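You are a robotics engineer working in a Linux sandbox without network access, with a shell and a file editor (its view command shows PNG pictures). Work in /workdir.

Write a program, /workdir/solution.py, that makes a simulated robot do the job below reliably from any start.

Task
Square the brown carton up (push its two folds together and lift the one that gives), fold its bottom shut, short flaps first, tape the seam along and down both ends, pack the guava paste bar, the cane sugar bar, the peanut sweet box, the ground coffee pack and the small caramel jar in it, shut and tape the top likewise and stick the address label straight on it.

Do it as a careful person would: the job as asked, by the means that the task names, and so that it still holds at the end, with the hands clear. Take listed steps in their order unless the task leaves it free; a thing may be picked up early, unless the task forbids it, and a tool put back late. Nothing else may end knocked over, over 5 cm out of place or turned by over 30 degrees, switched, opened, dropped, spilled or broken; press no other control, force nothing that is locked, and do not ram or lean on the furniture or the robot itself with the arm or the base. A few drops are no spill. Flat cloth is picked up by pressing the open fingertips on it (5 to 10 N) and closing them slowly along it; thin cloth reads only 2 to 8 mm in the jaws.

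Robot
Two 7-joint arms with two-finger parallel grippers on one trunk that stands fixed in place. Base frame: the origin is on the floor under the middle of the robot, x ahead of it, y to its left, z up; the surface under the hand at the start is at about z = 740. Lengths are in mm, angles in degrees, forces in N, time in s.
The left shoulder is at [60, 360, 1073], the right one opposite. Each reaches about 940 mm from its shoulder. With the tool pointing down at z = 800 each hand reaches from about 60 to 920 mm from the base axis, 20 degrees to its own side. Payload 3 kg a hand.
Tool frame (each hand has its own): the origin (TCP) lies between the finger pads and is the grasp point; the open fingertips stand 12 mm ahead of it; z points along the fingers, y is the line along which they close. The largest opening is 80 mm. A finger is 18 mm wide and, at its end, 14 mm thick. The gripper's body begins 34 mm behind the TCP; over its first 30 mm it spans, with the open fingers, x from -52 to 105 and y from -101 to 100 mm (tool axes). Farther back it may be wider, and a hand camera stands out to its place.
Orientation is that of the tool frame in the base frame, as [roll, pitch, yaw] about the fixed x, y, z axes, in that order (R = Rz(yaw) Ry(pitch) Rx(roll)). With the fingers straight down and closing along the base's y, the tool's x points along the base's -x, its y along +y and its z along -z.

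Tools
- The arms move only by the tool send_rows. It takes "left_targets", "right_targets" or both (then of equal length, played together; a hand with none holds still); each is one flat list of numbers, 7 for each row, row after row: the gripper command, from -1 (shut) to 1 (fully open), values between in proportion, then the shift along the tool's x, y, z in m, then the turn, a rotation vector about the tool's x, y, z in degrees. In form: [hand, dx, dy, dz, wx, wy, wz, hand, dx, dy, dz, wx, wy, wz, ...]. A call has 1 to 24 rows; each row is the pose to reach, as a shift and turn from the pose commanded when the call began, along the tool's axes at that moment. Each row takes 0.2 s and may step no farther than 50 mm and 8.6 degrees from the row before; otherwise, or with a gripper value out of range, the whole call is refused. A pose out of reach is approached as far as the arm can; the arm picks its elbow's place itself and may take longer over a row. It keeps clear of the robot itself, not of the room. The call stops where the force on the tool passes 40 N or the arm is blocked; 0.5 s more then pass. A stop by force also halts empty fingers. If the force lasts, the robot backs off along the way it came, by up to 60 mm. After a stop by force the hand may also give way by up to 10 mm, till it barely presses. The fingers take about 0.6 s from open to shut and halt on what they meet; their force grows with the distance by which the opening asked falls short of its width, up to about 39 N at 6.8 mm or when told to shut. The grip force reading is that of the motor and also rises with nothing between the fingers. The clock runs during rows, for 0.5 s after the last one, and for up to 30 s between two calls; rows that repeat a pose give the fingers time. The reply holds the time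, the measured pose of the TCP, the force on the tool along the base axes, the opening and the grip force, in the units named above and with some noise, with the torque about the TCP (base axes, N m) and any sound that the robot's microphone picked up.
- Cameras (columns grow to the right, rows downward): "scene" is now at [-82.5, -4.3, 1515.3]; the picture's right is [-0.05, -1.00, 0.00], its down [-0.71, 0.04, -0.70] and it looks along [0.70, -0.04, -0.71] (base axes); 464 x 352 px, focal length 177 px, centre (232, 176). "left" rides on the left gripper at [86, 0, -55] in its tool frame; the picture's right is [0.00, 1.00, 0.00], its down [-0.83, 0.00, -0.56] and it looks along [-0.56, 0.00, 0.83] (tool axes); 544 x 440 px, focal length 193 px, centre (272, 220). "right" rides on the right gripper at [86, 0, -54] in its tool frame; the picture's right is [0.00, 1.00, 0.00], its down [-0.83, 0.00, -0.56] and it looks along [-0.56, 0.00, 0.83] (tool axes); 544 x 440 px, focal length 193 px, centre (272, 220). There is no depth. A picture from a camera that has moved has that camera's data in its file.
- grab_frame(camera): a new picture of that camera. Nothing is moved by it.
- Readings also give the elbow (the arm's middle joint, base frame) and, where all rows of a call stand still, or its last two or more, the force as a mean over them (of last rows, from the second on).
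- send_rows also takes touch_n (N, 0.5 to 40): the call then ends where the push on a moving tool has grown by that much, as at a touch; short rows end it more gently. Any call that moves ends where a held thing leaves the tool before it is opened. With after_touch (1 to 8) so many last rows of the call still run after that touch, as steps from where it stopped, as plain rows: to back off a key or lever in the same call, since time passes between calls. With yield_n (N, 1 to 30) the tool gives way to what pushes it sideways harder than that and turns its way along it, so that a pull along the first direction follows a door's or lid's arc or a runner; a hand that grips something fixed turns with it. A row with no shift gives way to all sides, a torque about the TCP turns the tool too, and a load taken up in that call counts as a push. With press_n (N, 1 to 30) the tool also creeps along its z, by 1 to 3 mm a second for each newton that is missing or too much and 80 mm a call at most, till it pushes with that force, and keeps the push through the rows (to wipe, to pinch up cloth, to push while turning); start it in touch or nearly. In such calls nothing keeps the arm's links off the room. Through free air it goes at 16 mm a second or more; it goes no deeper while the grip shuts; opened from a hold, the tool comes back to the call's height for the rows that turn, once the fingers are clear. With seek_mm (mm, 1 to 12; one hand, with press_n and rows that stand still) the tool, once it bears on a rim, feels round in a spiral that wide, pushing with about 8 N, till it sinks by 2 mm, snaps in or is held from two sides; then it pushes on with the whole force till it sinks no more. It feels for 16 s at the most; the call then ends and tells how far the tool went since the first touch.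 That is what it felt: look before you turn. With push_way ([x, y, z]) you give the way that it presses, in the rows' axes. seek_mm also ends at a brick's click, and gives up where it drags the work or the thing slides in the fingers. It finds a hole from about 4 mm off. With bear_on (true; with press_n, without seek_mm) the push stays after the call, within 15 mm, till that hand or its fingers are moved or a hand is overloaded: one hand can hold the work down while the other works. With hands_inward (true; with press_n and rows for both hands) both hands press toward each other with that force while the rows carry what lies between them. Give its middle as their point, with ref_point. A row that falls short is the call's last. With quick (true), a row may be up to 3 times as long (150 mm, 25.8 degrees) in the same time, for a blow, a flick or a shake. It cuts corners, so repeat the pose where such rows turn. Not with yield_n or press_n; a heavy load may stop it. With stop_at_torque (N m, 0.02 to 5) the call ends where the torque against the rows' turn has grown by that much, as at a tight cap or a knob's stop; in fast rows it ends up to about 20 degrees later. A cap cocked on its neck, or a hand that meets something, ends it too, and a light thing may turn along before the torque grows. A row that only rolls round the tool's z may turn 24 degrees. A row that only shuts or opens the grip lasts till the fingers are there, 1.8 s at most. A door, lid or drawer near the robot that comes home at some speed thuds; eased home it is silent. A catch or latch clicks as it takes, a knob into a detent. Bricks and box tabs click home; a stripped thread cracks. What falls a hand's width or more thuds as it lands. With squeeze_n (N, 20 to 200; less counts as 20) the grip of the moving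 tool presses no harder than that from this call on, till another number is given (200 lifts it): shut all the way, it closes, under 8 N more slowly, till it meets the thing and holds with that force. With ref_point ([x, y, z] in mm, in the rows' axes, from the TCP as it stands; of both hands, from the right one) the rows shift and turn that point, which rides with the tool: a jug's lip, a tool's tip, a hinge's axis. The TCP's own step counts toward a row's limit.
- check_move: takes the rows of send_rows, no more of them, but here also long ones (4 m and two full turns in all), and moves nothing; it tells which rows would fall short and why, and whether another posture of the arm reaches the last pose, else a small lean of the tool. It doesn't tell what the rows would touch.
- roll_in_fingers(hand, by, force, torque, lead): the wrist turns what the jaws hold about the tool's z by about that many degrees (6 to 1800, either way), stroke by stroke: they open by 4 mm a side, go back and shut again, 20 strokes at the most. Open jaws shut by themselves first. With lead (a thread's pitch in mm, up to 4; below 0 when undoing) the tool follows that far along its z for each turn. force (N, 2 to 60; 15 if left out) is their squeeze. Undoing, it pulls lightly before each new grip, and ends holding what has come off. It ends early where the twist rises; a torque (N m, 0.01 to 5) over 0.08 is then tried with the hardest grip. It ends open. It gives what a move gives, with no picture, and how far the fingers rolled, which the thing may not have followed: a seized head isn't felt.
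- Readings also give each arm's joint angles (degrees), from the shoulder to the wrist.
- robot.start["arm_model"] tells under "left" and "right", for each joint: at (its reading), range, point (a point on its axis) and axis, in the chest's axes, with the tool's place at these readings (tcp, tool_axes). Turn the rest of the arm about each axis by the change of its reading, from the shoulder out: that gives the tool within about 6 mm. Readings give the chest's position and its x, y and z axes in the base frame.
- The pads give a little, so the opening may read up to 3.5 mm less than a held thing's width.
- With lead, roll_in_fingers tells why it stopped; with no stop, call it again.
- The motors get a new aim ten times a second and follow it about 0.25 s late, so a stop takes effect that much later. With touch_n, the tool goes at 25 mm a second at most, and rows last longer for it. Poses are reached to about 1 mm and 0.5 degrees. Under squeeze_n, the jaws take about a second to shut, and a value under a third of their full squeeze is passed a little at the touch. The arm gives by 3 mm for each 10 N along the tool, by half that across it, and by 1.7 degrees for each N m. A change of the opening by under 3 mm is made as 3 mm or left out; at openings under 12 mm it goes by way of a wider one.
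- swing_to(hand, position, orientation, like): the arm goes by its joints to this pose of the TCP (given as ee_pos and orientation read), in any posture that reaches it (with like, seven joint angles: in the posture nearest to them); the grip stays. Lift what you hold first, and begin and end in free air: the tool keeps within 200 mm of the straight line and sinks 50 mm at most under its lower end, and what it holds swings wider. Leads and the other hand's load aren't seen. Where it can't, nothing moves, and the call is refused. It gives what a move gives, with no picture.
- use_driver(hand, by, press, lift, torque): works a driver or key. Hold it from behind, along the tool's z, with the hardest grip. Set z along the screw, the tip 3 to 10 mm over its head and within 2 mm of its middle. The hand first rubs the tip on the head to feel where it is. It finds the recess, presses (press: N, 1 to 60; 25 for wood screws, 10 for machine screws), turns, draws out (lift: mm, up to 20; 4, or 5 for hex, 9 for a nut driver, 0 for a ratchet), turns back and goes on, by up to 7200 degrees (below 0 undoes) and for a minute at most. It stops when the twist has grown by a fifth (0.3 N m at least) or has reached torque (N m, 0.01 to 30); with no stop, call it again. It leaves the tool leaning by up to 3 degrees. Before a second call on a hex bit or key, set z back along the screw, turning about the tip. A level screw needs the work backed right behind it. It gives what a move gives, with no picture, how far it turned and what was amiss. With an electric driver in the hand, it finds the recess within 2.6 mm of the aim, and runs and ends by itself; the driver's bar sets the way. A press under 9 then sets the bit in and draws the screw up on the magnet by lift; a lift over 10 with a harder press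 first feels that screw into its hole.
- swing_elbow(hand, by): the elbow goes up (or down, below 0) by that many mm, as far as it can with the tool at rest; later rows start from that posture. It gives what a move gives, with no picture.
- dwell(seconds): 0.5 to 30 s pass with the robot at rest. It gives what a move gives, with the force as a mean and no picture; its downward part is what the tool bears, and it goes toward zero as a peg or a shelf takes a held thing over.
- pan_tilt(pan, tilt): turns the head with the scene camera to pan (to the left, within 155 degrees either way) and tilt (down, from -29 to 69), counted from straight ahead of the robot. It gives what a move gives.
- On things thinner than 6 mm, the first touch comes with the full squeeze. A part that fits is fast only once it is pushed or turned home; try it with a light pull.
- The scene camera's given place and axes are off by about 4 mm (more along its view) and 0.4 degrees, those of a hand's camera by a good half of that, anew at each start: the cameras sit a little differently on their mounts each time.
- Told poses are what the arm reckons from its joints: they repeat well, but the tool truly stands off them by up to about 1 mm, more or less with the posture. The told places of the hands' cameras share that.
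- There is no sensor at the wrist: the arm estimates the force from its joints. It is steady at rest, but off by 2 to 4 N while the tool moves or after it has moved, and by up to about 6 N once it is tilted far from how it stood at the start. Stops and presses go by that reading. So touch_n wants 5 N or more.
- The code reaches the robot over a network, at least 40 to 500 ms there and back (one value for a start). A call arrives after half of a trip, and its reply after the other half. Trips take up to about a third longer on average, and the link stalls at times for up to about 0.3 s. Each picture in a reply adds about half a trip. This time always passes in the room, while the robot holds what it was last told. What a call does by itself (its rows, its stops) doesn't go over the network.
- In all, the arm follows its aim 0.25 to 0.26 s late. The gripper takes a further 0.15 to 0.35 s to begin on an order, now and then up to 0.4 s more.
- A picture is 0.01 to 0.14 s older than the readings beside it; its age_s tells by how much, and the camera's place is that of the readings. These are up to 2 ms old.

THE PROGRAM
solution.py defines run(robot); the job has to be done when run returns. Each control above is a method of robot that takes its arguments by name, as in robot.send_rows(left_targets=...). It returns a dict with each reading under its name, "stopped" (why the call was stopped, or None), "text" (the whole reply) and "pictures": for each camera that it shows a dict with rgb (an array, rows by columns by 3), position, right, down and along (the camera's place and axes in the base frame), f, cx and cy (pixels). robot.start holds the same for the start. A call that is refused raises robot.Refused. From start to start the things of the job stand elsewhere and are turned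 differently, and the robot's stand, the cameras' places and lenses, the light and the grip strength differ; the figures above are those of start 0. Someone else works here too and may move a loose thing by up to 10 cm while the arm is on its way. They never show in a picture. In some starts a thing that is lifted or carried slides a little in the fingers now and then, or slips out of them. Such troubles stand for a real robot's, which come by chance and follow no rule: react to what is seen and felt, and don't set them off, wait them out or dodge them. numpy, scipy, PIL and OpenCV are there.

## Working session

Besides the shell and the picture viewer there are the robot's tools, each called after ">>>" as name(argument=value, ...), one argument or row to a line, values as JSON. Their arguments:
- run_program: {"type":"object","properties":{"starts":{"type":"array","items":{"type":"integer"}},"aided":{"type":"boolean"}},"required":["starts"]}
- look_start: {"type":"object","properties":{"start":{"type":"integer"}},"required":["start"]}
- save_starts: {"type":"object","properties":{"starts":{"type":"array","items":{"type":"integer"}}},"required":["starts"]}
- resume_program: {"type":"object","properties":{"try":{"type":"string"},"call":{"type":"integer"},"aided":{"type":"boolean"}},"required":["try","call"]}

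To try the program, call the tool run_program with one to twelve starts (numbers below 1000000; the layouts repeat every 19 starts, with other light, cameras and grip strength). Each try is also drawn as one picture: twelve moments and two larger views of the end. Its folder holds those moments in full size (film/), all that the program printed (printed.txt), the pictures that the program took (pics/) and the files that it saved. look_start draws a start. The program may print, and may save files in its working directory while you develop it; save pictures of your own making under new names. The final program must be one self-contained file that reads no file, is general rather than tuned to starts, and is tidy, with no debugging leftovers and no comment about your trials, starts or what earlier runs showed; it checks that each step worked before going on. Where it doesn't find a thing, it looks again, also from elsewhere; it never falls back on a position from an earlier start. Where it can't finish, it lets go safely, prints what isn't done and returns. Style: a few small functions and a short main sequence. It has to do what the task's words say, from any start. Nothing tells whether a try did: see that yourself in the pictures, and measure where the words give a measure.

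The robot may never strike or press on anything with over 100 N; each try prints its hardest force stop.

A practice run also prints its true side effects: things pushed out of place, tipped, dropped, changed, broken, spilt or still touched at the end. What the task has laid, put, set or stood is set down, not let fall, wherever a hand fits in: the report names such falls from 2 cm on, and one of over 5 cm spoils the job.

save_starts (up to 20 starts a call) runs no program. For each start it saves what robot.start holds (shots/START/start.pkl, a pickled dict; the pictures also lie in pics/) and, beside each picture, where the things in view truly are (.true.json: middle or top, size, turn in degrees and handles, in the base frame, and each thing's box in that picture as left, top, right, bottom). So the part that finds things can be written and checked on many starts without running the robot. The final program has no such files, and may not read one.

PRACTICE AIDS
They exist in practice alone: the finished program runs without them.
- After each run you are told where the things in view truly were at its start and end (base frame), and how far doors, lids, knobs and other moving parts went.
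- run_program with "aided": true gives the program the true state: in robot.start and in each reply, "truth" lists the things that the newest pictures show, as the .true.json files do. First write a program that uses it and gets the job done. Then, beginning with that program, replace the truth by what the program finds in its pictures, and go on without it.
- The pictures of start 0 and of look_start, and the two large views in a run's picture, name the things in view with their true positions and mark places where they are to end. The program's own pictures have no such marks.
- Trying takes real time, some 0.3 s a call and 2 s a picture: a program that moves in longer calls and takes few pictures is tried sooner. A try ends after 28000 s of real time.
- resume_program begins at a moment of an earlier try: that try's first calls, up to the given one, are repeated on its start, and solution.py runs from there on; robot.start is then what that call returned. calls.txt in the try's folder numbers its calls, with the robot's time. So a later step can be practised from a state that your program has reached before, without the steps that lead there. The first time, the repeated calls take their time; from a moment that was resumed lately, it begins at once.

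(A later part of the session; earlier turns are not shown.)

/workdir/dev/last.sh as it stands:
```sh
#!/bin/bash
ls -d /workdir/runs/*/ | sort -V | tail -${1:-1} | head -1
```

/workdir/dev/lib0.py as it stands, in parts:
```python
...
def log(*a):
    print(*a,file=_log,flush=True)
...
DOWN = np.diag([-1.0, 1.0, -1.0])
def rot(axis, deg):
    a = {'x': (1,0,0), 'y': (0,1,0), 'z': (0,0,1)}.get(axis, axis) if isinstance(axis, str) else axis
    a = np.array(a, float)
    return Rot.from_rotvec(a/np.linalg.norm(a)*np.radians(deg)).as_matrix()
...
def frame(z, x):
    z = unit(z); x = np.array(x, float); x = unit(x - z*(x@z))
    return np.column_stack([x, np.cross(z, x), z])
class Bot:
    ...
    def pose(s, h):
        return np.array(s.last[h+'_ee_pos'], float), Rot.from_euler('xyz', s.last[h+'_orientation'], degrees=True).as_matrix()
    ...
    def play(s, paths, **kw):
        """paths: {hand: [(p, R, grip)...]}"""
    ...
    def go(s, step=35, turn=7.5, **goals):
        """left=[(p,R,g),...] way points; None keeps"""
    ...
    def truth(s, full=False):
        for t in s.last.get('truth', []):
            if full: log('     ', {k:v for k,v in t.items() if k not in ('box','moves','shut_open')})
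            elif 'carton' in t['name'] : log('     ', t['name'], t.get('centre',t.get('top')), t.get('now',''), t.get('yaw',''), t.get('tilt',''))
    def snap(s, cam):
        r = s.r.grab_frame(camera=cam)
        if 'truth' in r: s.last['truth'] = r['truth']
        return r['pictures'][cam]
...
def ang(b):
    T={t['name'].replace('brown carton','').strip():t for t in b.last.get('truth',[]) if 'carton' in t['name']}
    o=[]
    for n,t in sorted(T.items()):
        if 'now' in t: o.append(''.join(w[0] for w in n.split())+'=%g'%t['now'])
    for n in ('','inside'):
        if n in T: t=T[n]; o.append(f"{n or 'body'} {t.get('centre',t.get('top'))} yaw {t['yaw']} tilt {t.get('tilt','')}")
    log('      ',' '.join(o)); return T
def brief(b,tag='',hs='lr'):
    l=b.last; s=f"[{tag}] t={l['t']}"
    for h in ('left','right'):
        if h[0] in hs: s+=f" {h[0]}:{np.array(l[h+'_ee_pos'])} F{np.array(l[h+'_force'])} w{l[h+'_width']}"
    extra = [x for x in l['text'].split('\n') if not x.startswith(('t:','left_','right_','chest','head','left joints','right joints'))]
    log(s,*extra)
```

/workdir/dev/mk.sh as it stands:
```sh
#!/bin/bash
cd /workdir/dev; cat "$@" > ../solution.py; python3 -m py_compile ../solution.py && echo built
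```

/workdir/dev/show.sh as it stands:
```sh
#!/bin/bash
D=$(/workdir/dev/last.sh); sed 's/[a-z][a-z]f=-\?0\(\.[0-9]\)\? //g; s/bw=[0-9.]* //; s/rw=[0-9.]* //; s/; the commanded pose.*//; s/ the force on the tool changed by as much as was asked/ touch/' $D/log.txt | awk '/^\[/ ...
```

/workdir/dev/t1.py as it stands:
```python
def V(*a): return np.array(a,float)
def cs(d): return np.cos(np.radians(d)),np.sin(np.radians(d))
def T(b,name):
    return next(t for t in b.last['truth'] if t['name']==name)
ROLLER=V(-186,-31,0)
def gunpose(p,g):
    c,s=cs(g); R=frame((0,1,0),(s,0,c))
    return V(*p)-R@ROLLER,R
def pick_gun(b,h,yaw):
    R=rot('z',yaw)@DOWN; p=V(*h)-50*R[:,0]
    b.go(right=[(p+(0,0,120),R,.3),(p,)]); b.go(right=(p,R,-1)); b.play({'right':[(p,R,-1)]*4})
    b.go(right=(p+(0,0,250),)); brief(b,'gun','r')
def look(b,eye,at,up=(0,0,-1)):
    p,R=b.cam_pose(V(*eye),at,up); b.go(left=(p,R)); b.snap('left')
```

>>> resume_program(
  try="runs/012_start17",
  call=4,
  aided=true,
)

```text
start 17: the program ran to its end; ended at 51 s after 34 calls; force stops 1, the hardest at 40 N; side effects: yard tape gun is still touched; picture: runs/013_start17/film.png
truly, at the start (base frame, mm): guava paste bar middle [888.0, 256.0, 756.0], turned 135.0 degrees; brown carton inside top [665.0, 75.0, 828.0], turned -90.0 degrees; cane sugar bar middle [648.0, 271.0, 754.0], turned -12.0 degrees; peanut sweet box middle [821.0, 438.0, 757.0], turned -116.0 degrees; ground coffee pack middle [712.0, 410.0, 759.0], turned -14.0 degrees; small caramel jar middle [658.0, 490.0, 770.0], turned -168.0 degrees; address label middle [695.0, -485.0, 815.0], turned -90.0 degrees; brown carton back wall middle [710.0, -95.0, 752.0], turned to 178.0 degrees (shut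 90.0, open 0.0); brown carton back bottom flap middle [616.0, -95.0, 752.0], turned to 0.0 degrees (shut 90.0, open 0.0); brown carton back top flap middle [804.0, -95.0, 752.0], turned to 0.0 degrees (shut 90.0, open 0.0); brown carton left bottom flap middle [620.0, 110.0, 749.0], turned to 0.0 degrees (shut 90.0, open 0.0); red tape gun middle [724.0, -316.0, 769.0], turned 2.0 degrees; brown carton front bottom flap middle [616.0, 75.0, 742.0], turned to 0.0 degrees (shut 90.0, open 0.0); brown carton left wall middle [710.0, 110.0, 749.0], turned to 2.0 degrees (shut 90.0, open 0.0); brown carton front top flap middle [804.0, 75.0, 742.0], turned to 0.0 degrees (shut 90.0, open 0.0)
truly, at the end (base frame, mm): guava paste bar middle [888.0, 256.0, 756.0], turned 135.0 degrees; brown carton inside top [735.0, 42.0, 829.0], turned -98.0 degrees; cane sugar bar middle [648.0, 271.0, 754.0], turned -12.0 degrees; peanut sweet box middle [821.0, 438.0, 757.0], turned -116.0 degrees; ground coffee pack middle [712.0, 410.0, 759.0], turned -14.0 degrees; small caramel jar middle [658.0, 490.0, 770.0], turned -168.0 degrees; address label middle [695.0, -485.0, 815.0], turned -90.0 degrees; red tape gun middle [766.0, -7.0, 1055.0], turned 175.0 degrees; brown carton left bottom flap middle [695.0, 83.0, 748.0], turned to 0.4 degrees (shut 90.0, open 0.0); brown carton front bottom flap middle [687.0, 49.0, 742.0], turned to -0.0 degrees (shut 90.0, open 0.0); brown carton left wall middle [784.0, 71.0, 749.0], turned to 2.0 degrees (shut 90.0, open 0.0); brown carton back bottom flap middle [664.0, -120.0, 752.0], turned to 0.0 degrees (shut 90.0, open 0.0); brown carton back wall middle [757.0, -132.0, 752.0], turned to 178.0 degrees (shut 90.0, open 0.0); brown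 carton left top flap middle [873.0, 59.0, 749.0], turned to 0.0 degrees (shut 90.0, open 0.0); brown carton back top flap middle [850.0, -145.0, 752.0], turned to 0.0 degrees (shut 90.0, open 0.0); leaflet middle [1069.0, 0.0, 873.0], turned -90.0 degrees
truly, parts that move: brown carton back wall turns from 90 (shut) to 0 (open) degrees: 178 at the start, 178 to 178 on the way, 178 at the end; brown carton back bottom flap turns from 90 (shut) to 0 (open) degrees: 0 at the start, 0 to 0 on the way, 0 at the end; brown carton back top flap turns from 90 (shut) to 0 (open) degrees: 0 at the start, 0 to 0 on the way, 0 at the end; brown carton left bottom flap turns from 90 (shut) to 0 (open) degrees: 0 at the start, 0 to 0.4 on the way, 0.4 at the end; brown carton front bottom flap turns from 90 (shut) to 0 (open) degrees: 0 at the start, 0 to 0 on the way, -0 at the end; brown carton left wall turns from 90 (shut) to 0 (open) degrees: 2 at the start, 2 to 2 on the way, 2 at the end; brown carton front top flap turns from 90 (shut) to 0 (open) degrees: 0 at the start, 0 to 0 on the way, 0 at the end; brown carton left top flap turns from 90 (shut) to 0 (open) degrees: 0 at the start, 0 to 0 on the way, 0 at the end
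```

```bash
cd /workdir/dev; D=$(./last.sh); ./show.sh 200; python - <<E
import cv2,numpy as np,glob
fs=sorted(glob.glob("$D/pics/*left.png"))[-12:]
a=[cv2.resize(cv2.imread(f)[140:300,192:352],None,fx=2.2,fy=2.2,interpolation=cv2.INTER_CUBIC) for f in fs]
cv2.imwrite('/tmp/m.png',np.vstack([np.hstack(a[i:i+4]) for i in (0,4,8)]))
E
```

```text
[v0] t=18.5 l:[620.6  21.8 980.5] F[ 0.4  1.9 -2.6] w79.9 r:[ 649.7  -20.5 1206.3] F[-0.9 -1.  -4.3] w21.9 stops so far: 1, the hardest at 40 N
[v0] t=20.4 l:[621.1   5.4 976.9] F[-0.5  0.1 -1.6] w79.9 r:[ 649.8  -21.  1206.2] F[-1.7 -0.6 -2.3] w21.9 the left wrist leant on something, up to 29 N stops so far: 2, the hardest at 40 N stopped in
[v0] t=22.8 l:[610.4   2.6 980.8] F[-0.1  0.7 -2.6] w79.9 r:[ 649.5  -20.8 1206.3] F[-0.2 -0.2 -3.8] w21.9 the left wrist leant on something, up to 46 N hardest press of base, trunk or arm so far: 46 
[v0] t=25.7 l:[630.9  -1.2 983.4] F[-0.1 -1.9 -1.1] w79.9 r:[ 649.9  -21.  1206.3] F[ 0.4 -0.8 -4.1] w21.9 the left wrist leant on something, up to 47 N hardest press of base, trunk or arm so far: 46 
[v-60] t=31.3 l:[619.   22.1 978.1] F[ 1.   0.8 -2.1] w79.9 r:[ 473.8  -21.  1138.3] F[-1.6 -1.7 -3.8] w21.9 hardest press of base, trunk or arm so far: 46 N stops so far: 4, the hardest at 40 N
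[v-60] t=33.3 l:[620.5   4.6 974.4] F[ 0.2 -0.4 -2.2] w79.9 r:[ 473.7  -20.8 1138.2] F[-2.6 -2.6 -4.5] w21.9 the left wrist leant on something, up to 25 N hardest press of base, trunk or arm so far: 4
[v-60] t=34.7 l:[620.7   4.6 973.7] F[ 0.  -0.2 -1.7] w79.9 r:[ 473.9  -20.7 1138.1] F[-2.9 -2.7 -4.1] w21.9 the left wrist leant on something, up to 13 N hardest press of base, trunk or arm so far: 4
[v-60] t=36.3 l:[623.8   3.9 974.1] F[-0.6 -0.1 -2.2] w79.9 r:[ 474.   -20.8 1138.1] F[-1.6 -1.7 -4.3] w21.9 the left wrist leant on something, up to 58 N hardest press of base, trunk or arm so far: 4
[v60] t=43.6 l:[620.6  21.3 980.1] F[-0.8  0.1 -2.6] w79.9 r:[ 789.   -19.  1088.1] F[-2.6  1.1 -2.5] w21.9 hardest press of base, trunk or arm so far: 46 N stops so far: 7, the hardest at 40 N
[v60] t=45.6 l:[625.2   4.5 985.6] F[-3.8 -1.1 -6.3] w79.7 r:[ 790.   -20.6 1093.5] F[ 0.  -0.3  0. ] w21.9 the left wrist leant on something, up to 103 N hardest press of base, trunk or arm so far: 7
[v60] t=47.1 l:[624.5   4.4 984.5] F[-0.6 -0.4 -2.8] w79.9 r:[ 790.6  -20.4 1091.1] F[-0.8  0.2 -1.7] w21.9 the left wrist leant on something, up to 41 N hardest press of base, trunk or arm so far: 73
[v60] t=48.5 l:[624.4   4.3 984.4] F[-0.2 -0.5 -2. ] w79.9 r:[ 790.6  -20.5 1091.5] F[-1.2  0.3 -2.6] w21.9 the left wrist leant on something, up to 16 N hardest press of base, trunk or arm so far: 73
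```

View /tmp/m.png

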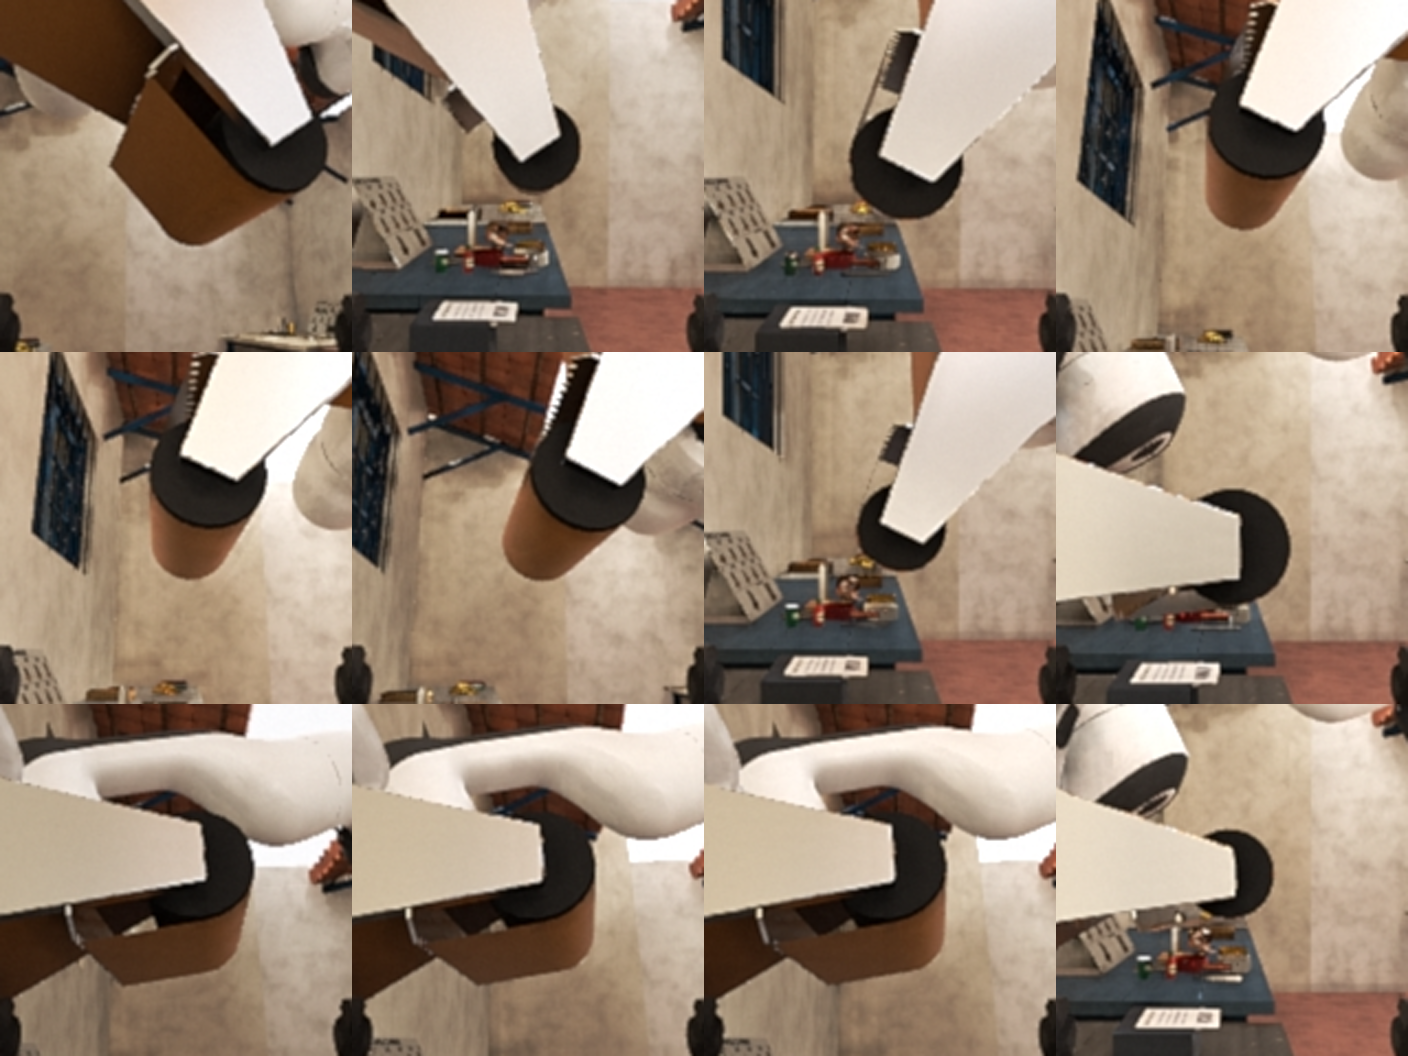

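```bash
cd /workdir/dev; D=/workdir/runs/012_start17; python - <<E
import cv2,numpy as np
a=cv2.imread("$D/pics/010_left.png").astype(float);o=[]
for n in ('022','036'):
    b=cv2.imread("$D/pics/%s_left.png"%n).astype(float)
    d=np.clip(128+(b-a)*5,0,255).astype(np.uint8)[170:330,150:400]
    o.append(cv2.resize(d,None,fx=2.6,fy=2.6))
cv2.imwrite('/tmp/m.png',np.hstack(o))
E
ls /workdir/runs/*/pics/* | grep -i sheet; ls /tmp/*.png | head -50
```

```text
/tmp/m.png
```

View /tmp/m.png

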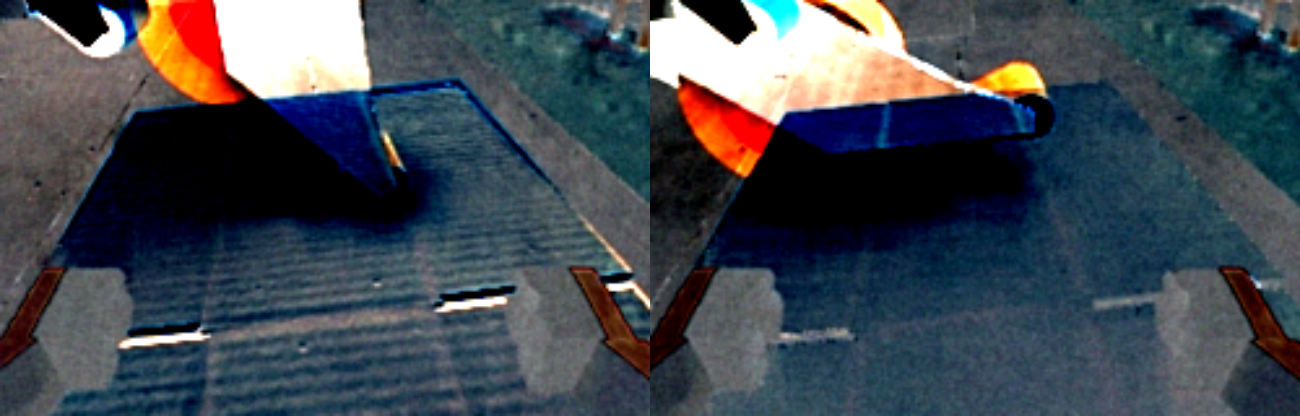

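```bash
cd /workdir/dev; cat > t2.py <<'E'
def run(robot):
    b=Bot(robot)
    y=110; g=28
    b.go(right=gunpose((720,y,860),g))
    look(b,(680,370,930),(680,y,770))
    b.go(right=gunpose((720,y,775),g)); brief(b,'above','r')
    b.go(right=gunpose((720,y,750),g),touch_n=6,step=4); brief(b,'touch','r'); b.snap('left')
    z=(b.pose('right')[0]+b.pose('right')[1]@ROLLER)[2]; log(z)
    b.go(right=gunpose((720,y,z-5),g)); brief(b,'press','r')
    for x in (700,660,600):
        b.go(right=gunpose((x,y,z-5),g),step=10); brief(b,'roll','r'); log(b.last['right_wrist_torque']); b.snap('left')
    b.go(right=gunpose((600,y,z+60),g),step=10); brief(b,'lift','r'); b.snap('left'); ang(b)
E
./mk.sh lib0.py t1.py t2.py
```

```text
built
```

>>> resume_program(
  try="runs/012_start17",
  call=4,
  aided=true,
)

```text
start 17: the program crashed; ended at 20 s after 6 calls; force stops 1, the hardest at 40 N; side effects: yard tape gun is still touched; gift caramel is still touched; picture: runs/014_start17/film.png
truly, at the start (base frame, mm): guava paste bar middle [888.0, 256.0, 756.0], turned 135.0 degrees; brown carton inside top [665.0, 75.0, 828.0], turned -90.0 degrees; cane sugar bar middle [648.0, 271.0, 754.0], turned -12.0 degrees; peanut sweet box middle [821.0, 438.0, 757.0], turned -116.0 degrees; ground coffee pack middle [712.0, 410.0, 759.0], turned -14.0 degrees; small caramel jar middle [658.0, 490.0, 770.0], turned -168.0 degrees; address label middle [695.0, -485.0, 815.0], turned -90.0 degrees; brown carton back wall middle [710.0, -95.0, 752.0], turned to 178.0 degrees (shut 90.0, open 0.0); brown carton back bottom flap middle [616.0, -95.0, 752.0], turned to 0.0 degrees (shut 90.0, open 0.0); brown carton back top flap middle [804.0,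 -95.0, 752.0], turned to 0.0 degrees (shut 90.0, open 0.0); brown carton left bottom flap middle [620.0, 110.0, 749.0], turned to 0.0 degrees (shut 90.0, open 0.0); red tape gun middle [724.0, -316.0, 769.0], turned 2.0 degrees; brown carton front bottom flap middle [616.0, 75.0, 742.0], turned to 0.0 degrees (shut 90.0, open 0.0); brown carton left wall middle [710.0, 110.0, 749.0], turned to 2.0 degrees (shut 90.0, open 0.0); brown carton front top flap middle [804.0, 75.0, 742.0], turned to 0.0 degrees (shut 90.0, open 0.0)
truly, at the end (base frame, mm): brown carton middle [710.0, 75.0, 742.0], turned -90.0 degrees; guava paste bar middle [888.0, 256.0, 756.0], turned 135.0 degrees; brown carton inside top [665.0, 75.0, 828.0], turned -90.0 degrees; cane sugar bar middle [648.0, 271.0, 754.0], turned -12.0 degrees; peanut sweet box middle [821.0, 438.0, 757.0], turned -116.0 degrees; ground coffee pack middle [712.0, 410.0, 759.0], turned -14.0 degrees; small caramel jar middle [658.0, 490.0, 770.0], turned -168.0 degrees; address label middle [695.0, -485.0, 815.0], turned -90.0 degrees; red tape gun middle [783.0, -101.0, 966.0], turned -46.0 degrees; brown carton left wall middle [710.0, 110.0, 749.0], turned to 2.0 degrees (shut 90.0, open 0.0); brown carton left bottom flap middle [620.0, 110.0, 749.0], turned to 0.0 degrees (shut 90.0, open 0.0); brown carton left top flap middle [800.0, 110.0, 749.0], turned to 0.0 degrees (shut 90.0, open 0.0); brown carton back top flap middle [804.0, -95.0, 752.0], turned to 0.0 degrees (shut 90.0, open 0.0); brown carton back wall middle [710.0, -95.0, 752.0], turned to 178.0 degrees (shut 90.0, open 0.0); brown carton front bottom flap middle [616.0, 75.0, 742.0], turned to 0.0 degrees (shut 90.0, open 0.0); brown carton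 front top flap middle [804.0, 75.0, 742.0], turned to 0.0 degrees (shut 90.0, open 0.0)
truly, parts that move: brown carton back wall turns from 90 (shut) to 0 (open) degrees: 178 at the start, 178 to 178 on the way, 178 at the end; brown carton back bottom flap turns from 90 (shut) to 0 (open) degrees: 0 at the start, 0 to 0 on the way, 0 at the end; brown carton back top flap turns from 90 (shut) to 0 (open) degrees: 0 at the start, 0 to 0 on the way, 0 at the end; brown carton left bottom flap turns from 90 (shut) to 0 (open) degrees: 0 at the start, 0 to 0 on the way, 0 at the end; brown carton front bottom flap turns from 90 (shut) to 0 (open) degrees: 0 at the start, 0 to 0 on the way, 0 at the end; brown carton left wall turns from 90 (shut) to 0 (open) degrees: 2 at the start, 2 to 2 on the way, 2 at the end; brown carton front top flap turns from 90 (shut) to 0 (open) degrees: 0 at the start, 0 to 0 on the way, 0 at the end; brown carton left top flap turns from 90 (shut) to 0 (open) degrees: 0 at the start, 0 to 0 on the way, 0 at the end
Traceback (most recent call last):
  File "solution.py", line 116, in run
    b.go(right=gunpose((720,y,750),g),touch_n=6,step=4); brief(b,'touch','r'); b.snap('left')
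    ~~~~^^^^^^^^^^^^^^^^^^^^^^^^^^^^^^^^^^^^^^^^^^^^^^^
  File "solution.py", line 60, in go
    return s.play(paths, **kw)
           ~~~~~~^^^^^^^^^^^^^
  File "solution.py", line 37, in play
    s.last = s.r.send_rows(**args, **kw)
             ~~~~~~~~~~~~~^^^^^^^^^^^^^^
Refused: row 1 steps farther than a row can; nothing moved
```

```bash
cd /workdir/dev; D=$(./last.sh); ./show.sh 200; python - <<E
import cv2,numpy as np,glob
fs=sorted(glob.glob("$D/pics/*left.png"))[-6:]
a=[cv2.resize(cv2.imread(f)[130:320,160:390],None,fx=1.9,fy=1.9,interpolation=cv2.INTER_CUBIC) for f in fs]
cv2.imwrite('/tmp/m.png',np.vstack([np.hstack(a[i:i+3]) for i in (0,3)]))
E
```

```text
[above] t=17.8 r:[ 754.8 -115.4 1012.3] F[ 0.9  0.7 -3.1] w21.9 right hand out of reach, approached as far as the arm can: row 1 (row 1: the arm is stretched; short by 18.0 mm and 5.0 degrees) the lefTraceback (most recent call last):
  File "<stdin>", line 4, in <module>
    return _nx.concatenate(arrs, 1, dtype=dtype, casting=casting)
           ~~~~~~~~~~~~~~~^^^^^^^^^^^^^^^^^^^^^^^^^^^^^^^^^^^^^^^
ValueError: need at least one array to concatenate
```

View /tmp/m.png

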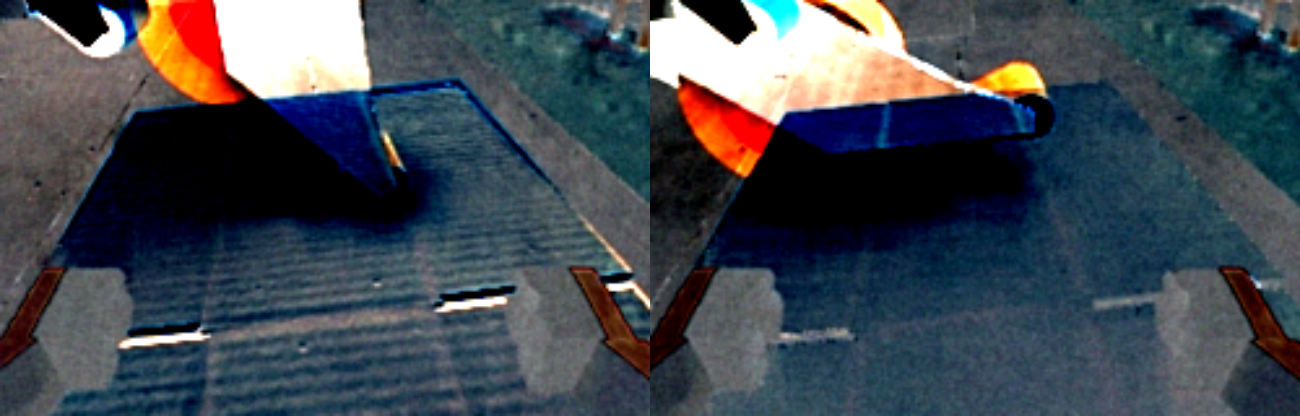

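```bash
cd /workdir/dev; D=$(./last.sh); cat $D/log.txt; grep -h -o "stopped in.*" ../runs/*/log.txt | sed 's/[0-9]\+/N/g' | sort | uniq -c | sort -rn | cut -c1-400; grep -h -o "out of reach.*" ../runs/*/log.txt | cut -c1-400 | head -5
```

```text
[above] t=17.8 r:[ 754.8 -115.4 1012.3] F[ 0.9  0.7 -3.1] w21.9 right hand out of reach, approached as far as the arm can: row 1 (row 1: the arm is stretched; short by 18.0 mm and 5.0 degrees) the left wrist leant on something, up to 23 N stops so far: 1, the hardest at 40 N
      6 stopped in row N (left hand): the arm was blocked; the commanded pose is now the measured one
      3 stopped in row N (right hand): the force on the tool passed its limit at N N (the readings are from after the stop); the commanded pose is now the measured one
      3 stopped in row N (left hand): the arm was blocked (hand on something outside); the commanded pose is now the measured one
      2 stopped in row N (right hand): the force on the tool changed by as much as was asked; the commanded pose now lies on the row's line, as far along as the tool got
      1 stopped in row N (right hand): the force on the tool passed its limit at N N (the readings are from after the stop); the commanded pose is now the measured one']
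      1 stopped in row N (left hand): the force on the tool changed by as much as was asked; the commanded pose now lies on the row's line, as far along as the tool got
out of reach, approached as far as the arm can: row 1 (row 1: the arm is stretched; short by 18.0 mm and 5.0 degrees) the left wrist leant on something, up to 23 N stops so far: 1, the hardest at 40 N
```

```bash
cd /workdir/dev
cat > sq.py <<'E'
RL=rot('z',-90)@DOWN; RR=rot('z',90)@DOWN
def V(*a): return np.array(a,float)
def cs(d): return np.cos(np.radians(d)),np.sin(np.radians(d))
def T(b,name): return next(t for t in b.last['truth'] if t['name']==name)
def hold(b,h,n,rows=4,**kw):
    return b.play({h:[(*b.cmd[h],b.grip[h])]*rows},press_n=n,**kw)
def drag17(b):
    b.go(left=[((680,110,900),DOWN,.5),((680,110,775),)], right=[((680,-130,900),DOWN,.5),((680,-130,775),)])
    b.go(left=((680,110,762.5),),right=((680,-130,764),))
    pl,pr=b.cmd['left'][0],b.cmd['right'][0]
    b.go(left=(pl+(-125,-35,0),),right=(pr+(-125,-35,0),),step=15)
    b.go(left=((555,75,860),),right=((555,-165,860),))
def square(b,x,y):
    "x,y: middle of the flat carton"
    b.go(left=[((x,y+220,860),RL,.25),((x,y+220,753.5),)],right=[((x,y-220,860),RR,.25),((x,y-220,753.5),)])
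    def tips(th):
        c,s=cs(th); fold=y+205-70*th/80
        push=np.interp(th,[2,8,20,45,90],[10,10,3,0,0])
        l=V(x,fold+max(9,54-55*c/s)-push,753.5)
        r=V(x,fold-240-170*c-9-2*s+push,747.5+170*s-np.interp(th,[20,60],[0,9]))
        return (l,RL,.25),(r,RR,.25)
    l,r=tips(2); b.go(left=l,right=r,step=4); brief(b,'squeeze'); ang(b)
    for ths in ((3,4,5,6,8,10,13,16,20),(25,30,35,40,45),(50,55,60,65,70,75,80)):
        w=[tips(t) for t in ths]; b.play({'left':[k[0] for k in w],'right':[k[1] for k in w]}); brief(b,'arc%d'%ths[-1]); ang(b)
    hold(b,'right',12,10,bear_on=True); brief(b,'bear'); ang(b)
    p=b.cmd['left'][0]; mid=b.pose('right')[0][1]+130
    b.go(left=[(p+(0,20,20),),((x,p[1]+20,960),),((x,mid+60,960),),((x,mid+60,929),)]); brief(b,'ltop'); ang(b)
    hold(b,'left',12,8,bear_on=True); brief(b,'bear'); ang(b)
    p=b.cmd['right'][0]
    b.go(right=[(p+(0,-15,15),),((x-20,p[1]-60,1000),)]); brief(b,'rtop'); ang(b)
    p=b.pose('left')[0]
    def arc(th): 
        c,s=cs(th); return (p+170*V(0,cs(80)[0]-c,s-cs(80)[1]),RL,.25)
    def rel(ths,n):
        d=b.cmd['left'][0]-arc(ths[0])[0]
        b.play({'left':[(arc(t)[0]+d,RL,.25) for t in ths]},press_n=n); brief(b,str(ths[-1]),'l'); ang(b)
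    rel(range(80,111,3),12); rel(range(110,137,2),10)
    hold(b,'left',12,24); brief(b,'dwell','l'); ang(b)
    rel(range(136,95,-3),4)
    b.go(left=(b.cmd['left'][0]+(0,0,60),)); ang(b)
    b.r.dwell(seconds=2); b.snap('scene'); ang(b)
E
cat > e7.py <<'E'
def run(robot):
    b = Bot(robot)
    drag17(b)
    square(b,586,-45)
    for i in range(3): b.last=b.r.dwell(seconds=5); ang(b)
E
./mk.sh lib0.py sq.py e7.py
```

```text
built
```

>>> run_program(
  starts=[17],
  aided=true,
)

```text
start 17: the program ran to its end; ended at 68 s after 23 calls; force stops 0; side effects: none; picture: runs/015_start17/film.png
truly, at the start (base frame, mm): guava paste bar middle [888.0, 256.0, 756.0], turned 135.0 degrees; brown carton inside top [665.0, 75.0, 828.0], turned -90.0 degrees; cane sugar bar middle [648.0, 271.0, 754.0], turned -12.0 degrees; peanut sweet box middle [821.0, 438.0, 757.0], turned -116.0 degrees; ground coffee pack middle [712.0, 410.0, 759.0], turned -14.0 degrees; small caramel jar middle [658.0, 490.0, 770.0], turned -168.0 degrees; address label middle [695.0, -485.0, 815.0], turned -90.0 degrees; brown carton back wall middle [710.0, -95.0, 752.0], turned to 178.0 degrees (shut 90.0, open 0.0); brown carton back bottom flap middle [616.0, -95.0, 752.0], turned to 0.0 degrees (shut 90.0, open 0.0); brown carton back top flap middle [804.0, -95.0, 752.0], turned to 0.0 degrees (shut 90.0, open 0.0); brown carton left bottom flap middle [620.0, 110.0, 749.0], turned to 0.0 degrees (shut 90.0, open 0.0); red tape gun middle [724.0, -316.0, 769.0], turned 2.0 degrees; brown carton front bottom flap middle [616.0, 75.0, 742.0], turned to 0.0 degrees (shut 90.0, open 0.0); brown carton left wall middle [710.0, 110.0, 749.0], turned to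 2.0 degrees (shut 90.0, open 0.0); brown carton front top flap middle [804.0, 75.0, 742.0], turned to 0.0 degrees (shut 90.0, open 0.0)
truly, at the end (base frame, mm): guava paste bar middle [888.0, 256.0, 756.0], turned 135.0 degrees; brown carton inside top [540.0, 51.0, 828.0], turned -90.0 degrees; cane sugar bar middle [648.0, 271.0, 754.0], turned -12.0 degrees; peanut sweet box middle [821.0, 438.0, 757.0], turned -116.0 degrees; ground coffee pack middle [712.0, 410.0, 759.0], turned -14.0 degrees; small caramel jar middle [658.0, 490.0, 770.0], turned -168.0 degrees; address label middle [695.0, -485.0, 815.0], turned -90.0 degrees; brown carton left wall middle [584.0, 86.0, 749.0], turned to 2.0 degrees (shut 90.0, open 0.0); brown carton left top flap middle [674.0, 87.0, 749.0], turned to 0.0 degrees (shut 90.0, open 0.0); brown carton front top flap middle [678.0, 51.0, 742.0], turned to 0.1 degrees (shut 90.0, open 0.0); brown carton left bottom flap middle [494.0, 86.0, 749.0], turned to 0.0 degrees (shut 90.0, open 0.0); brown carton front bottom flap middle [491.0, 51.0, 742.0], turned to 0.1 degrees (shut 90.0, open 0.0); brown carton back wall middle [585.0, -119.0, 752.0], turned to 178.0 degrees (shut 90.0, open 0.0); brown carton back top flap middle [679.0, -118.0, 752.0], turned to 0.0 degrees (shut 90.0, open 0.0); brown carton back bottom flap middle [491.0, -119.0, 752.0], turned to 0.0 degrees (shut 90.0, open 0.0); brown carton right wall middle [585.0, -154.0, 745.0], turned to 2.0 degrees (shut 90.0, open 0.0)
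truly, parts that move: brown carton back wall turns from 90 (shut) to 0 (open) degrees: 178 at the start, 110.3 to 178 on the way, 178 at the end; brown carton back bottom flap turns from 90 (shut) to 0 (open) degrees: 0 at the start, 0 to 0 on the way, 0 at the end; brown carton back top flap turns from 90 (shut) to 0 (open) degrees: 0 at the start, 0 to 0 on the way, 0 at the end; brown carton left bottom flap turns from 90 (shut) to 0 (open) degrees: 0 at the start, 0 to 0 on the way, 0 at the end; brown carton front bottom flap turns from 90 (shut) to 0 (open) degrees: 0 at the start, 0 to 0.2 on the way, 0.1 at the end; brown carton left wall turns from 90 (shut) to 0 (open) degrees: 2 at the start, 2 to 69.8 on the way, 2 at the end; brown carton front top flap turns from 90 (shut) to 0 (open) degrees: 0 at the start, 0 to 0.1 on the way, 0.1 at the end; brown carton left top flap turns from 90 (shut) to 0 (open) degrees: 0 at the start, 0 to 0 on the way, 0 at the end
```

```bash
cd /workdir/dev; ./show.sh 260
```

```text
[squeeze] t=14.3 l:[587.3 167.5 754.1] F[-1.6 25.1  3.4] w50.2 r:[ 586.3 -260.2  753.8] F[ -0.7 -19.7   3.7] w50.2 | lw=2 inside [542.0, 38.0, 828.0] yaw -90.0 tilt 
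[arc20] t=16.8 l:[587.  152.6 753.9] F[ 1.1 11.1  1.3] w50.0 r:[ 586.3 -267.1  805.5] F[-0.2 -6.6  0.9] w50.0 | lw=20.2 inside [541.0, 23.0, 828.0] yaw -90.0 tilt 
[arc45] t=18.6 l:[586.4 133.3 753.2] F[ 2.  12.2  1. ] w50.0 r:[ 586.7 -252.7  863.3] F[ 0.4 -5.6  4.2] w50.0 | lw=43 inside [540.0, 2.0, 828.0] yaw -90.0 tilt 
[arc80] t=20.8 l:[589.3 141.7 760.3] F[-3.3 21.4 16. ] w50.0 r:[ 587.  -196.3  908. ] F[  1.  -13.4   2.9] w50.0 | lw=69.8 inside [542.0, -5.0, 828.0] yaw -90.0 tilt 
[bear] t=23.5 l:[589.4 141.6 760.2] F[-2.1 21.  15.5] w50.0 r:[ 587.4 -196.6  907.7] F[ -2.5 -14.9  11.5] w50.0 | lw=69.7 inside [542.0, -6.0, 828.0] yaw -90.0 tilt 
[ltop] t=27.0 l:[585.8  -6.9 929.6] F[0.6 1.5 0.5] w50.0 r:[ 586.1 -190.7  885.9] F[1.7 1.  0.3] w50.0 | lw=17.4 inside [540.0, 51.0, 828.0] yaw -90.0 tilt 
[bear] t=29.4 l:[585.8  -6.8 904.5] F[-0.2  1.2  2.2] w50.0 r:[ 586.  -190.6  886.1] F[1.6 1.  0.4] w50.0 | lw=17.4 inside [540.0, 51.0, 828.0] yaw -90.0 tilt 
[rtop] t=30.9 l:[586.2  -6.6 889.9] F[-0.5  0.5  2.1] w50.0 r:[ 564.5 -250.9  978.3] F[ 1.2  1.4 -1. ] w50.0 | lw=17.4 inside [540.0, 51.0, 828.0] yaw -90.0 tilt 
[110] t=33.9 l:[585.8  80.9 847.7] F[ 0.  -0.1  2.1] w50.0 | lw=17.4 inside [540.0, 51.0, 828.0] yaw -90.0 tilt 
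[136] t=37.4 l:[585.5 145.2 794.2] F[0.6 0.5 2. ] w50.0 | lw=17.4 inside [540.0, 51.0, 828.0] yaw -90.0 tilt 
[dwell] t=43.0 l:[586.  145.3 760.9] F[-3.   3.2 10.9] w50.0 | lw=2 inside [540.0, 51.0, 828.0] yaw -90.0 tilt 
[97] t=46.5 l:[586.   43.9 784.7] F[0.7 1.4 0.8] w50.0 | lw=2 inside [540.0, 51.0, 828.0] yaw -90.0 tilt  | lw=2 inside [540.0, 51.0, 828.0] yaw -90.0 tilt  | lw=2 inside [540.0, 51.0, 828.0] yaw -90.0 tilt  | lw=2 inside [540.0, 51.0, 828.0] yaw -90.0 tilt  |
```

```bash
cd /workdir/dev; python - <<'E'
s=open('sq.py').read()
s=s.replace("fold=y+205-70*th/80","fold=y+205-60*min(th,40)/40")
s=s.replace("[10,10,3,0,0]","[10,10,3,1,1]").replace("[0,9]","[0,12]")
s=s.replace("(50,55,60,65,70,75,80)","(50,55,60,65,70,75,80,85,88)")
s=s.replace("cs(80)","cs(86)").replace("range(80,111,3)","range(86,111,3)")
open('sq.py','w').write(s)
E
./mk.sh lib0.py sq.py e7.py
```

```text
built
```

>>> run_program(
  starts=[17],
  aided=true,
)

```text
start 17: the program ran to its end; ended at 69 s after 23 calls; force stops 0; side effects: none; picture: runs/016_start17/film.png
truly, at the start (base frame, mm): guava paste bar middle [888.0, 256.0, 756.0], turned 135.0 degrees; brown carton inside top [665.0, 75.0, 828.0], turned -90.0 degrees; cane sugar bar middle [648.0, 271.0, 754.0], turned -12.0 degrees; peanut sweet box middle [821.0, 438.0, 757.0], turned -116.0 degrees; ground coffee pack middle [712.0, 410.0, 759.0], turned -14.0 degrees; small caramel jar middle [658.0, 490.0, 770.0], turned -168.0 degrees; address label middle [695.0, -485.0, 815.0], turned -90.0 degrees; brown carton back wall middle [710.0, -95.0, 752.0], turned to 178.0 degrees (shut 90.0, open 0.0); brown carton back bottom flap middle [616.0, -95.0, 752.0], turned to 0.0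 degrees (shut 90.0, open 0.0); brown carton back top flap middle [804.0, -95.0, 752.0], turned to 0.0 degrees (shut 90.0, open 0.0); brown carton left bottom flap middle [620.0, 110.0, 749.0], turned to 0.0 degrees (shut 90.0, open 0.0); red tape gun middle [724.0, -316.0, 769.0], turned 2.0 degrees; brown carton front bottom flap middle [616.0, 75.0, 742.0], turned to 0.0 degrees (shut 90.0, open 0.0); brown carton left wall middle [710.0, 110.0, 749.0], turned to 2.0 degrees (shut 90.0, open 0.0); brown carton front top flap middle [804.0, 75.0, 742.0], turned to 0.0 degrees (shut 90.0, open 0.0)
truly, at the end (base frame, mm): brown carton middle [583.0, -150.0, 742.0], turned -90.0 degrees; guava paste bar middle [888.0, 256.0, 756.0], turned 135.0 degrees; cane sugar bar middle [648.0, 271.0, 754.0], turned -12.0 degrees; peanut sweet box middle [821.0, 438.0, 757.0], turned -116.0 degrees; ground coffee pack middle [712.0, 410.0, 759.0], turned -14.0 degrees; small caramel jar middle [658.0, 490.0, 770.0], turned -168.0 degrees; address label middle [695.0, -485.0, 815.0], turned -90.0 degrees; brown carton back wall middle [583.0, -141.0, 915.0], turned to 87.1 degrees (shut 90.0, open 0.0); brown carton left wall middle [584.0, -24.0, 828.0], turned to 92.9 degrees (shut 90.0, open 0.0); brown carton back bottom flap middle [489.0, -141.0, 915.0], turned to 0.0 degrees (shut 90.0, open 0.0); brown carton left top flap middle [674.0, -25.0, 828.0], turned to -0.0 degrees (shut 90.0, open 0.0); brown carton left bottom flap middle [494.0, -24.0, 828.0], turned to -0.0 degrees (shut 90.0, open 0.0); brown carton back top flap middle [677.0, -142.0, 915.0], turned to 0.0 degrees (shut 90.0, open 0.0); brown carton right wall middle [583.0, -268.0, 829.0], turned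 to 92.9 degrees (shut 90.0, open 0.0); brown carton right bottom flap middle [493.0, -267.0, 828.0], turned to 0.1 degrees (shut 90.0, open 0.0); brown carton right top flap middle [673.0, -268.0, 828.0], turned to 0.0 degrees (shut 90.0, open 0.0)
truly, parts that move: brown carton back wall turns from 90 (shut) to 0 (open) degrees: 178 at the start, 45 to 178 on the way, 87.1 at the end; brown carton back bottom flap turns from 90 (shut) to 0 (open) degrees: 0 at the start, 0 to 0 on the way, 0 at the end; brown carton back top flap turns from 90 (shut) to 0 (open) degrees: 0 at the start, 0 to 0 on the way, 0 at the end; brown carton left bottom flap turns from 90 (shut) to 0 (open) degrees: 0 at the start, 0 to 0 on the way, -0 at the end; brown carton front bottom flap turns from 90 (shut) to 0 (open) degrees: 0 at the start, 0 to 0.2 on the way, 0.2 at the end; brown carton left wall turns from 90 (shut) to 0 (open) degrees: 2 at the start, 2 to 135 on the way, 92.9 at the end; brown carton front top flap turns from 90 (shut) to 0 (open) degrees: 0 at the start, 0 to 0.1 on the way, 0.1 at the end; brown carton left top flap turns from 90 (shut) to 0 (open) degrees: 0 at the start, 0 to 0 on the way, -0 at the end
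```

```bash
cd /workdir/dev; ./show.sh 460
```

```text
[squeeze] t=14.3 l:[587.8 166.3 754.1] F[-2.1 24.1  3.9] w50.2 r:[ 586.3 -261.5  753.7] F[  0.6 -19.8   2.2] w50.2 | lw=2 inside [542.0, 37.0, 828.0] yaw -90.0 tilt 
[arc20] t=16.8 l:[586.6 140.2 753.9] F[ 1.2 11.1  2. ] w50.0 r:[ 586.6 -279.6  805. ] F[-0.1 -5.8  0.1] w50.0 | lw=20 inside [541.0, 10.0, 828.0] yaw -90.0 tilt 
[arc45] t=18.6 l:[586.9 112.8 753.3] F[ 0.7 15.7  1.6] w50.0 r:[ 586.6 -273.4  862.9] F[ 0.3 -9.   7.1] w50.0 | lw=42.8 inside [541.0, -18.0, 828.0] yaw -90.0 tilt 
[arc88] t=21.2 l:[586.9 153.2 755.5] F[0.9 7.3 6. ] w50.0 r:[ 586.4 -157.4  907.9] F[ 2.3 -2.5  4.4] w50.0 | lw=88.2 inside [540.0, -19.0, 828.0] yaw -90.0 tilt 
[bear] t=23.9 l:[587.  153.6 755.4] F[0.9 7.7 5.5] w50.0 r:[ 586.8 -156.2  907.8] F[ 0.9 -2.1 13. ] w50.2 | lw=88.5 inside [540.0, -20.0, 828.0] yaw -90.0 tilt 
[ltop] t=27.2 l:[585.5  33.4 929.6] F[0.1 1.  1.1] w50.0 r:[ 586.7 -155.7  907.8] F[ 1.6 -0.5 10.9] w50.2 | lw=88.8 inside [540.0, -20.0, 828.0] yaw -90.0 tilt 
[bear] t=29.6 l:[585.8  33.4 929.4] F[-2.3  1.7 12.1] w50.2 r:[ 586.8 -155.9  907.8] F[ 1.5 -1.6 12.8] w50.2 | lw=88.7 inside [540.0, -20.0, 828.0] yaw -90.0 tilt 
[rtop] t=31.9 l:[586.   32.2 929.5] F[-1.5 -0.3 11.8] w50.2 r:[ 565.6 -215.8  994.6] F[ 0.1  1.2 -0.1] w50.0 | lw=88.2 inside [540.0, -19.0, 828.0] yaw -90.0 tilt 
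[110] t=34.5 l:[586.1 103.5 916. ] F[-0.9  1.1  4.8] w50.2 | lw=112.9 inside [540.0, -19.0, 829.0] yaw -90.0 tilt 
[136] t=38.0 l:[586.4 168.8 875.4] F[-1.2  2.2  7.3] w50.0 | lw=135 inside [540.0, -11.0, 838.0] yaw -90.0 tilt 
[dwell] t=43.5 l:[585.8 168.3 830.7] F[0.1 1.4 1.7] w50.0 | lw=135 inside [540.0, -2.0, 881.0] yaw -90.0 tilt 
[97] t=47.1 l:[585.8  66.5 856.8] F[0.7 2.9 2.2] w50.0 | lw=135 inside [539.0, -115.0, 863.0] yaw -90.0 tilt  | lw=103.7 inside [539.0, -150.0, 828.0] yaw -90.0 tilt  | lw=92.9 body [583.0, -150.0, 742.0] yaw -90.0 tilt 0 inside [539.0, -150.0, 828.0] yaw -90.0 tilt  | lw=92.9 body [583.0, -150.0, 742.0] yaw -90.0 tilt 0 inside [539.0, -150.0, 828.0] yaw -90.0 tilt  | lw=92.9 body [583.0, -150.0, 742.0] yaw -90.0 tilt 0 inside [539.0, -150.0, 828.0] yaw -9
```

```bash
cd /workdir/dev; python - <<'E'
s=open('sq.py').read()
i=s.index("    p=b.cmd['right'][0]\n    b.go(right=[(p+(0,-15,15)")
s=s[:i]+'''    p=b.cmd['right'][0]
    b.go(right=[(p+(0,-15,15),),((x,p[1]-15,950),),((x,mid-80,950),),((x,mid-80,928),)])
    hold(b,'right',12,6,bear_on=True); brief(b,'bear'); ang(b)
    b.go(left=[(b.cmd['left'][0]+(0,0,40),),((x-30,mid+330,1020),)])
    p=b.pose('right')[0]
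    def arc(th): 
        c,s=cs(th); return p+170*V(0,-c,s-1)
    def rel(ths,n):
        d=b.cmd['right'][0]-arc(ths[0])
        b.play({'right':[(arc(t)+d,RR,.25) for t in ths]},press_n=n); brief(b,str(ths[-1]),'r'); ang(b)
    rel(range(90,137,2),12)
    hold(b,'right',12,20); brief(b,'dwell','r'); ang(b)
    rel(range(135,92,-3),6)
    b.go(right=(b.cmd['right'][0]+(0,0,80),)); ang(b)
    b.last=b.r.dwell(seconds=2); b.snap('scene'); ang(b)
def stand(b,x,y,to):
    "x,y: middle of the top wall of the lying tube"
    R=frame((1,0,0),(0,-1,0)); p=V(x-136+15,y,915)
    b.go(right=[((x-150,y,1050),DOWN,0),(p+(-80,0,80),R),(p+(-40,0,0),),(p,)]); brief(b,'at flap','r')
    b.go(right=(p,R,-1)); b.play({'right':[(p,R,-1)]*4}); brief(b,'pinch','r'); ang(b)
    b.go(right=(p+(0,0,170),),step=25); brief(b,'lift','r'); b.snap('scene'); ang(b)
    R1=rot('y',90)@R
    q=V(to[0],to[1]-86,1085)
    b.go(right=[(q+(0,60,0),R1),(q,DOWN)]); brief(b,'hang','r'); b.snap('scene'); ang(b)
    b.go(right=(q+(0,0,-1085+740+272-15+3),),step=10); brief(b,'down','r'); b.snap('scene'); ang(b)
    b.go(right=(None,None,-.3)); b.go(right=(b.cmd['right'][0]+(0,0,80),)); b.snap('scene'); ang(b)
'''
open('sq.py','w').write(s)
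E
cat > e7.py <<'E'
def run(robot):
    b = Bot(robot)
    drag17(b)
    square(b,586,-45)
    c=T(b,'brown carton back wall')['centre']
    stand(b,c[0],c[1],(660,-30))
    b.truth(True)
E
./mk.sh lib0.py sq.py e7.py
```

```text
built
```

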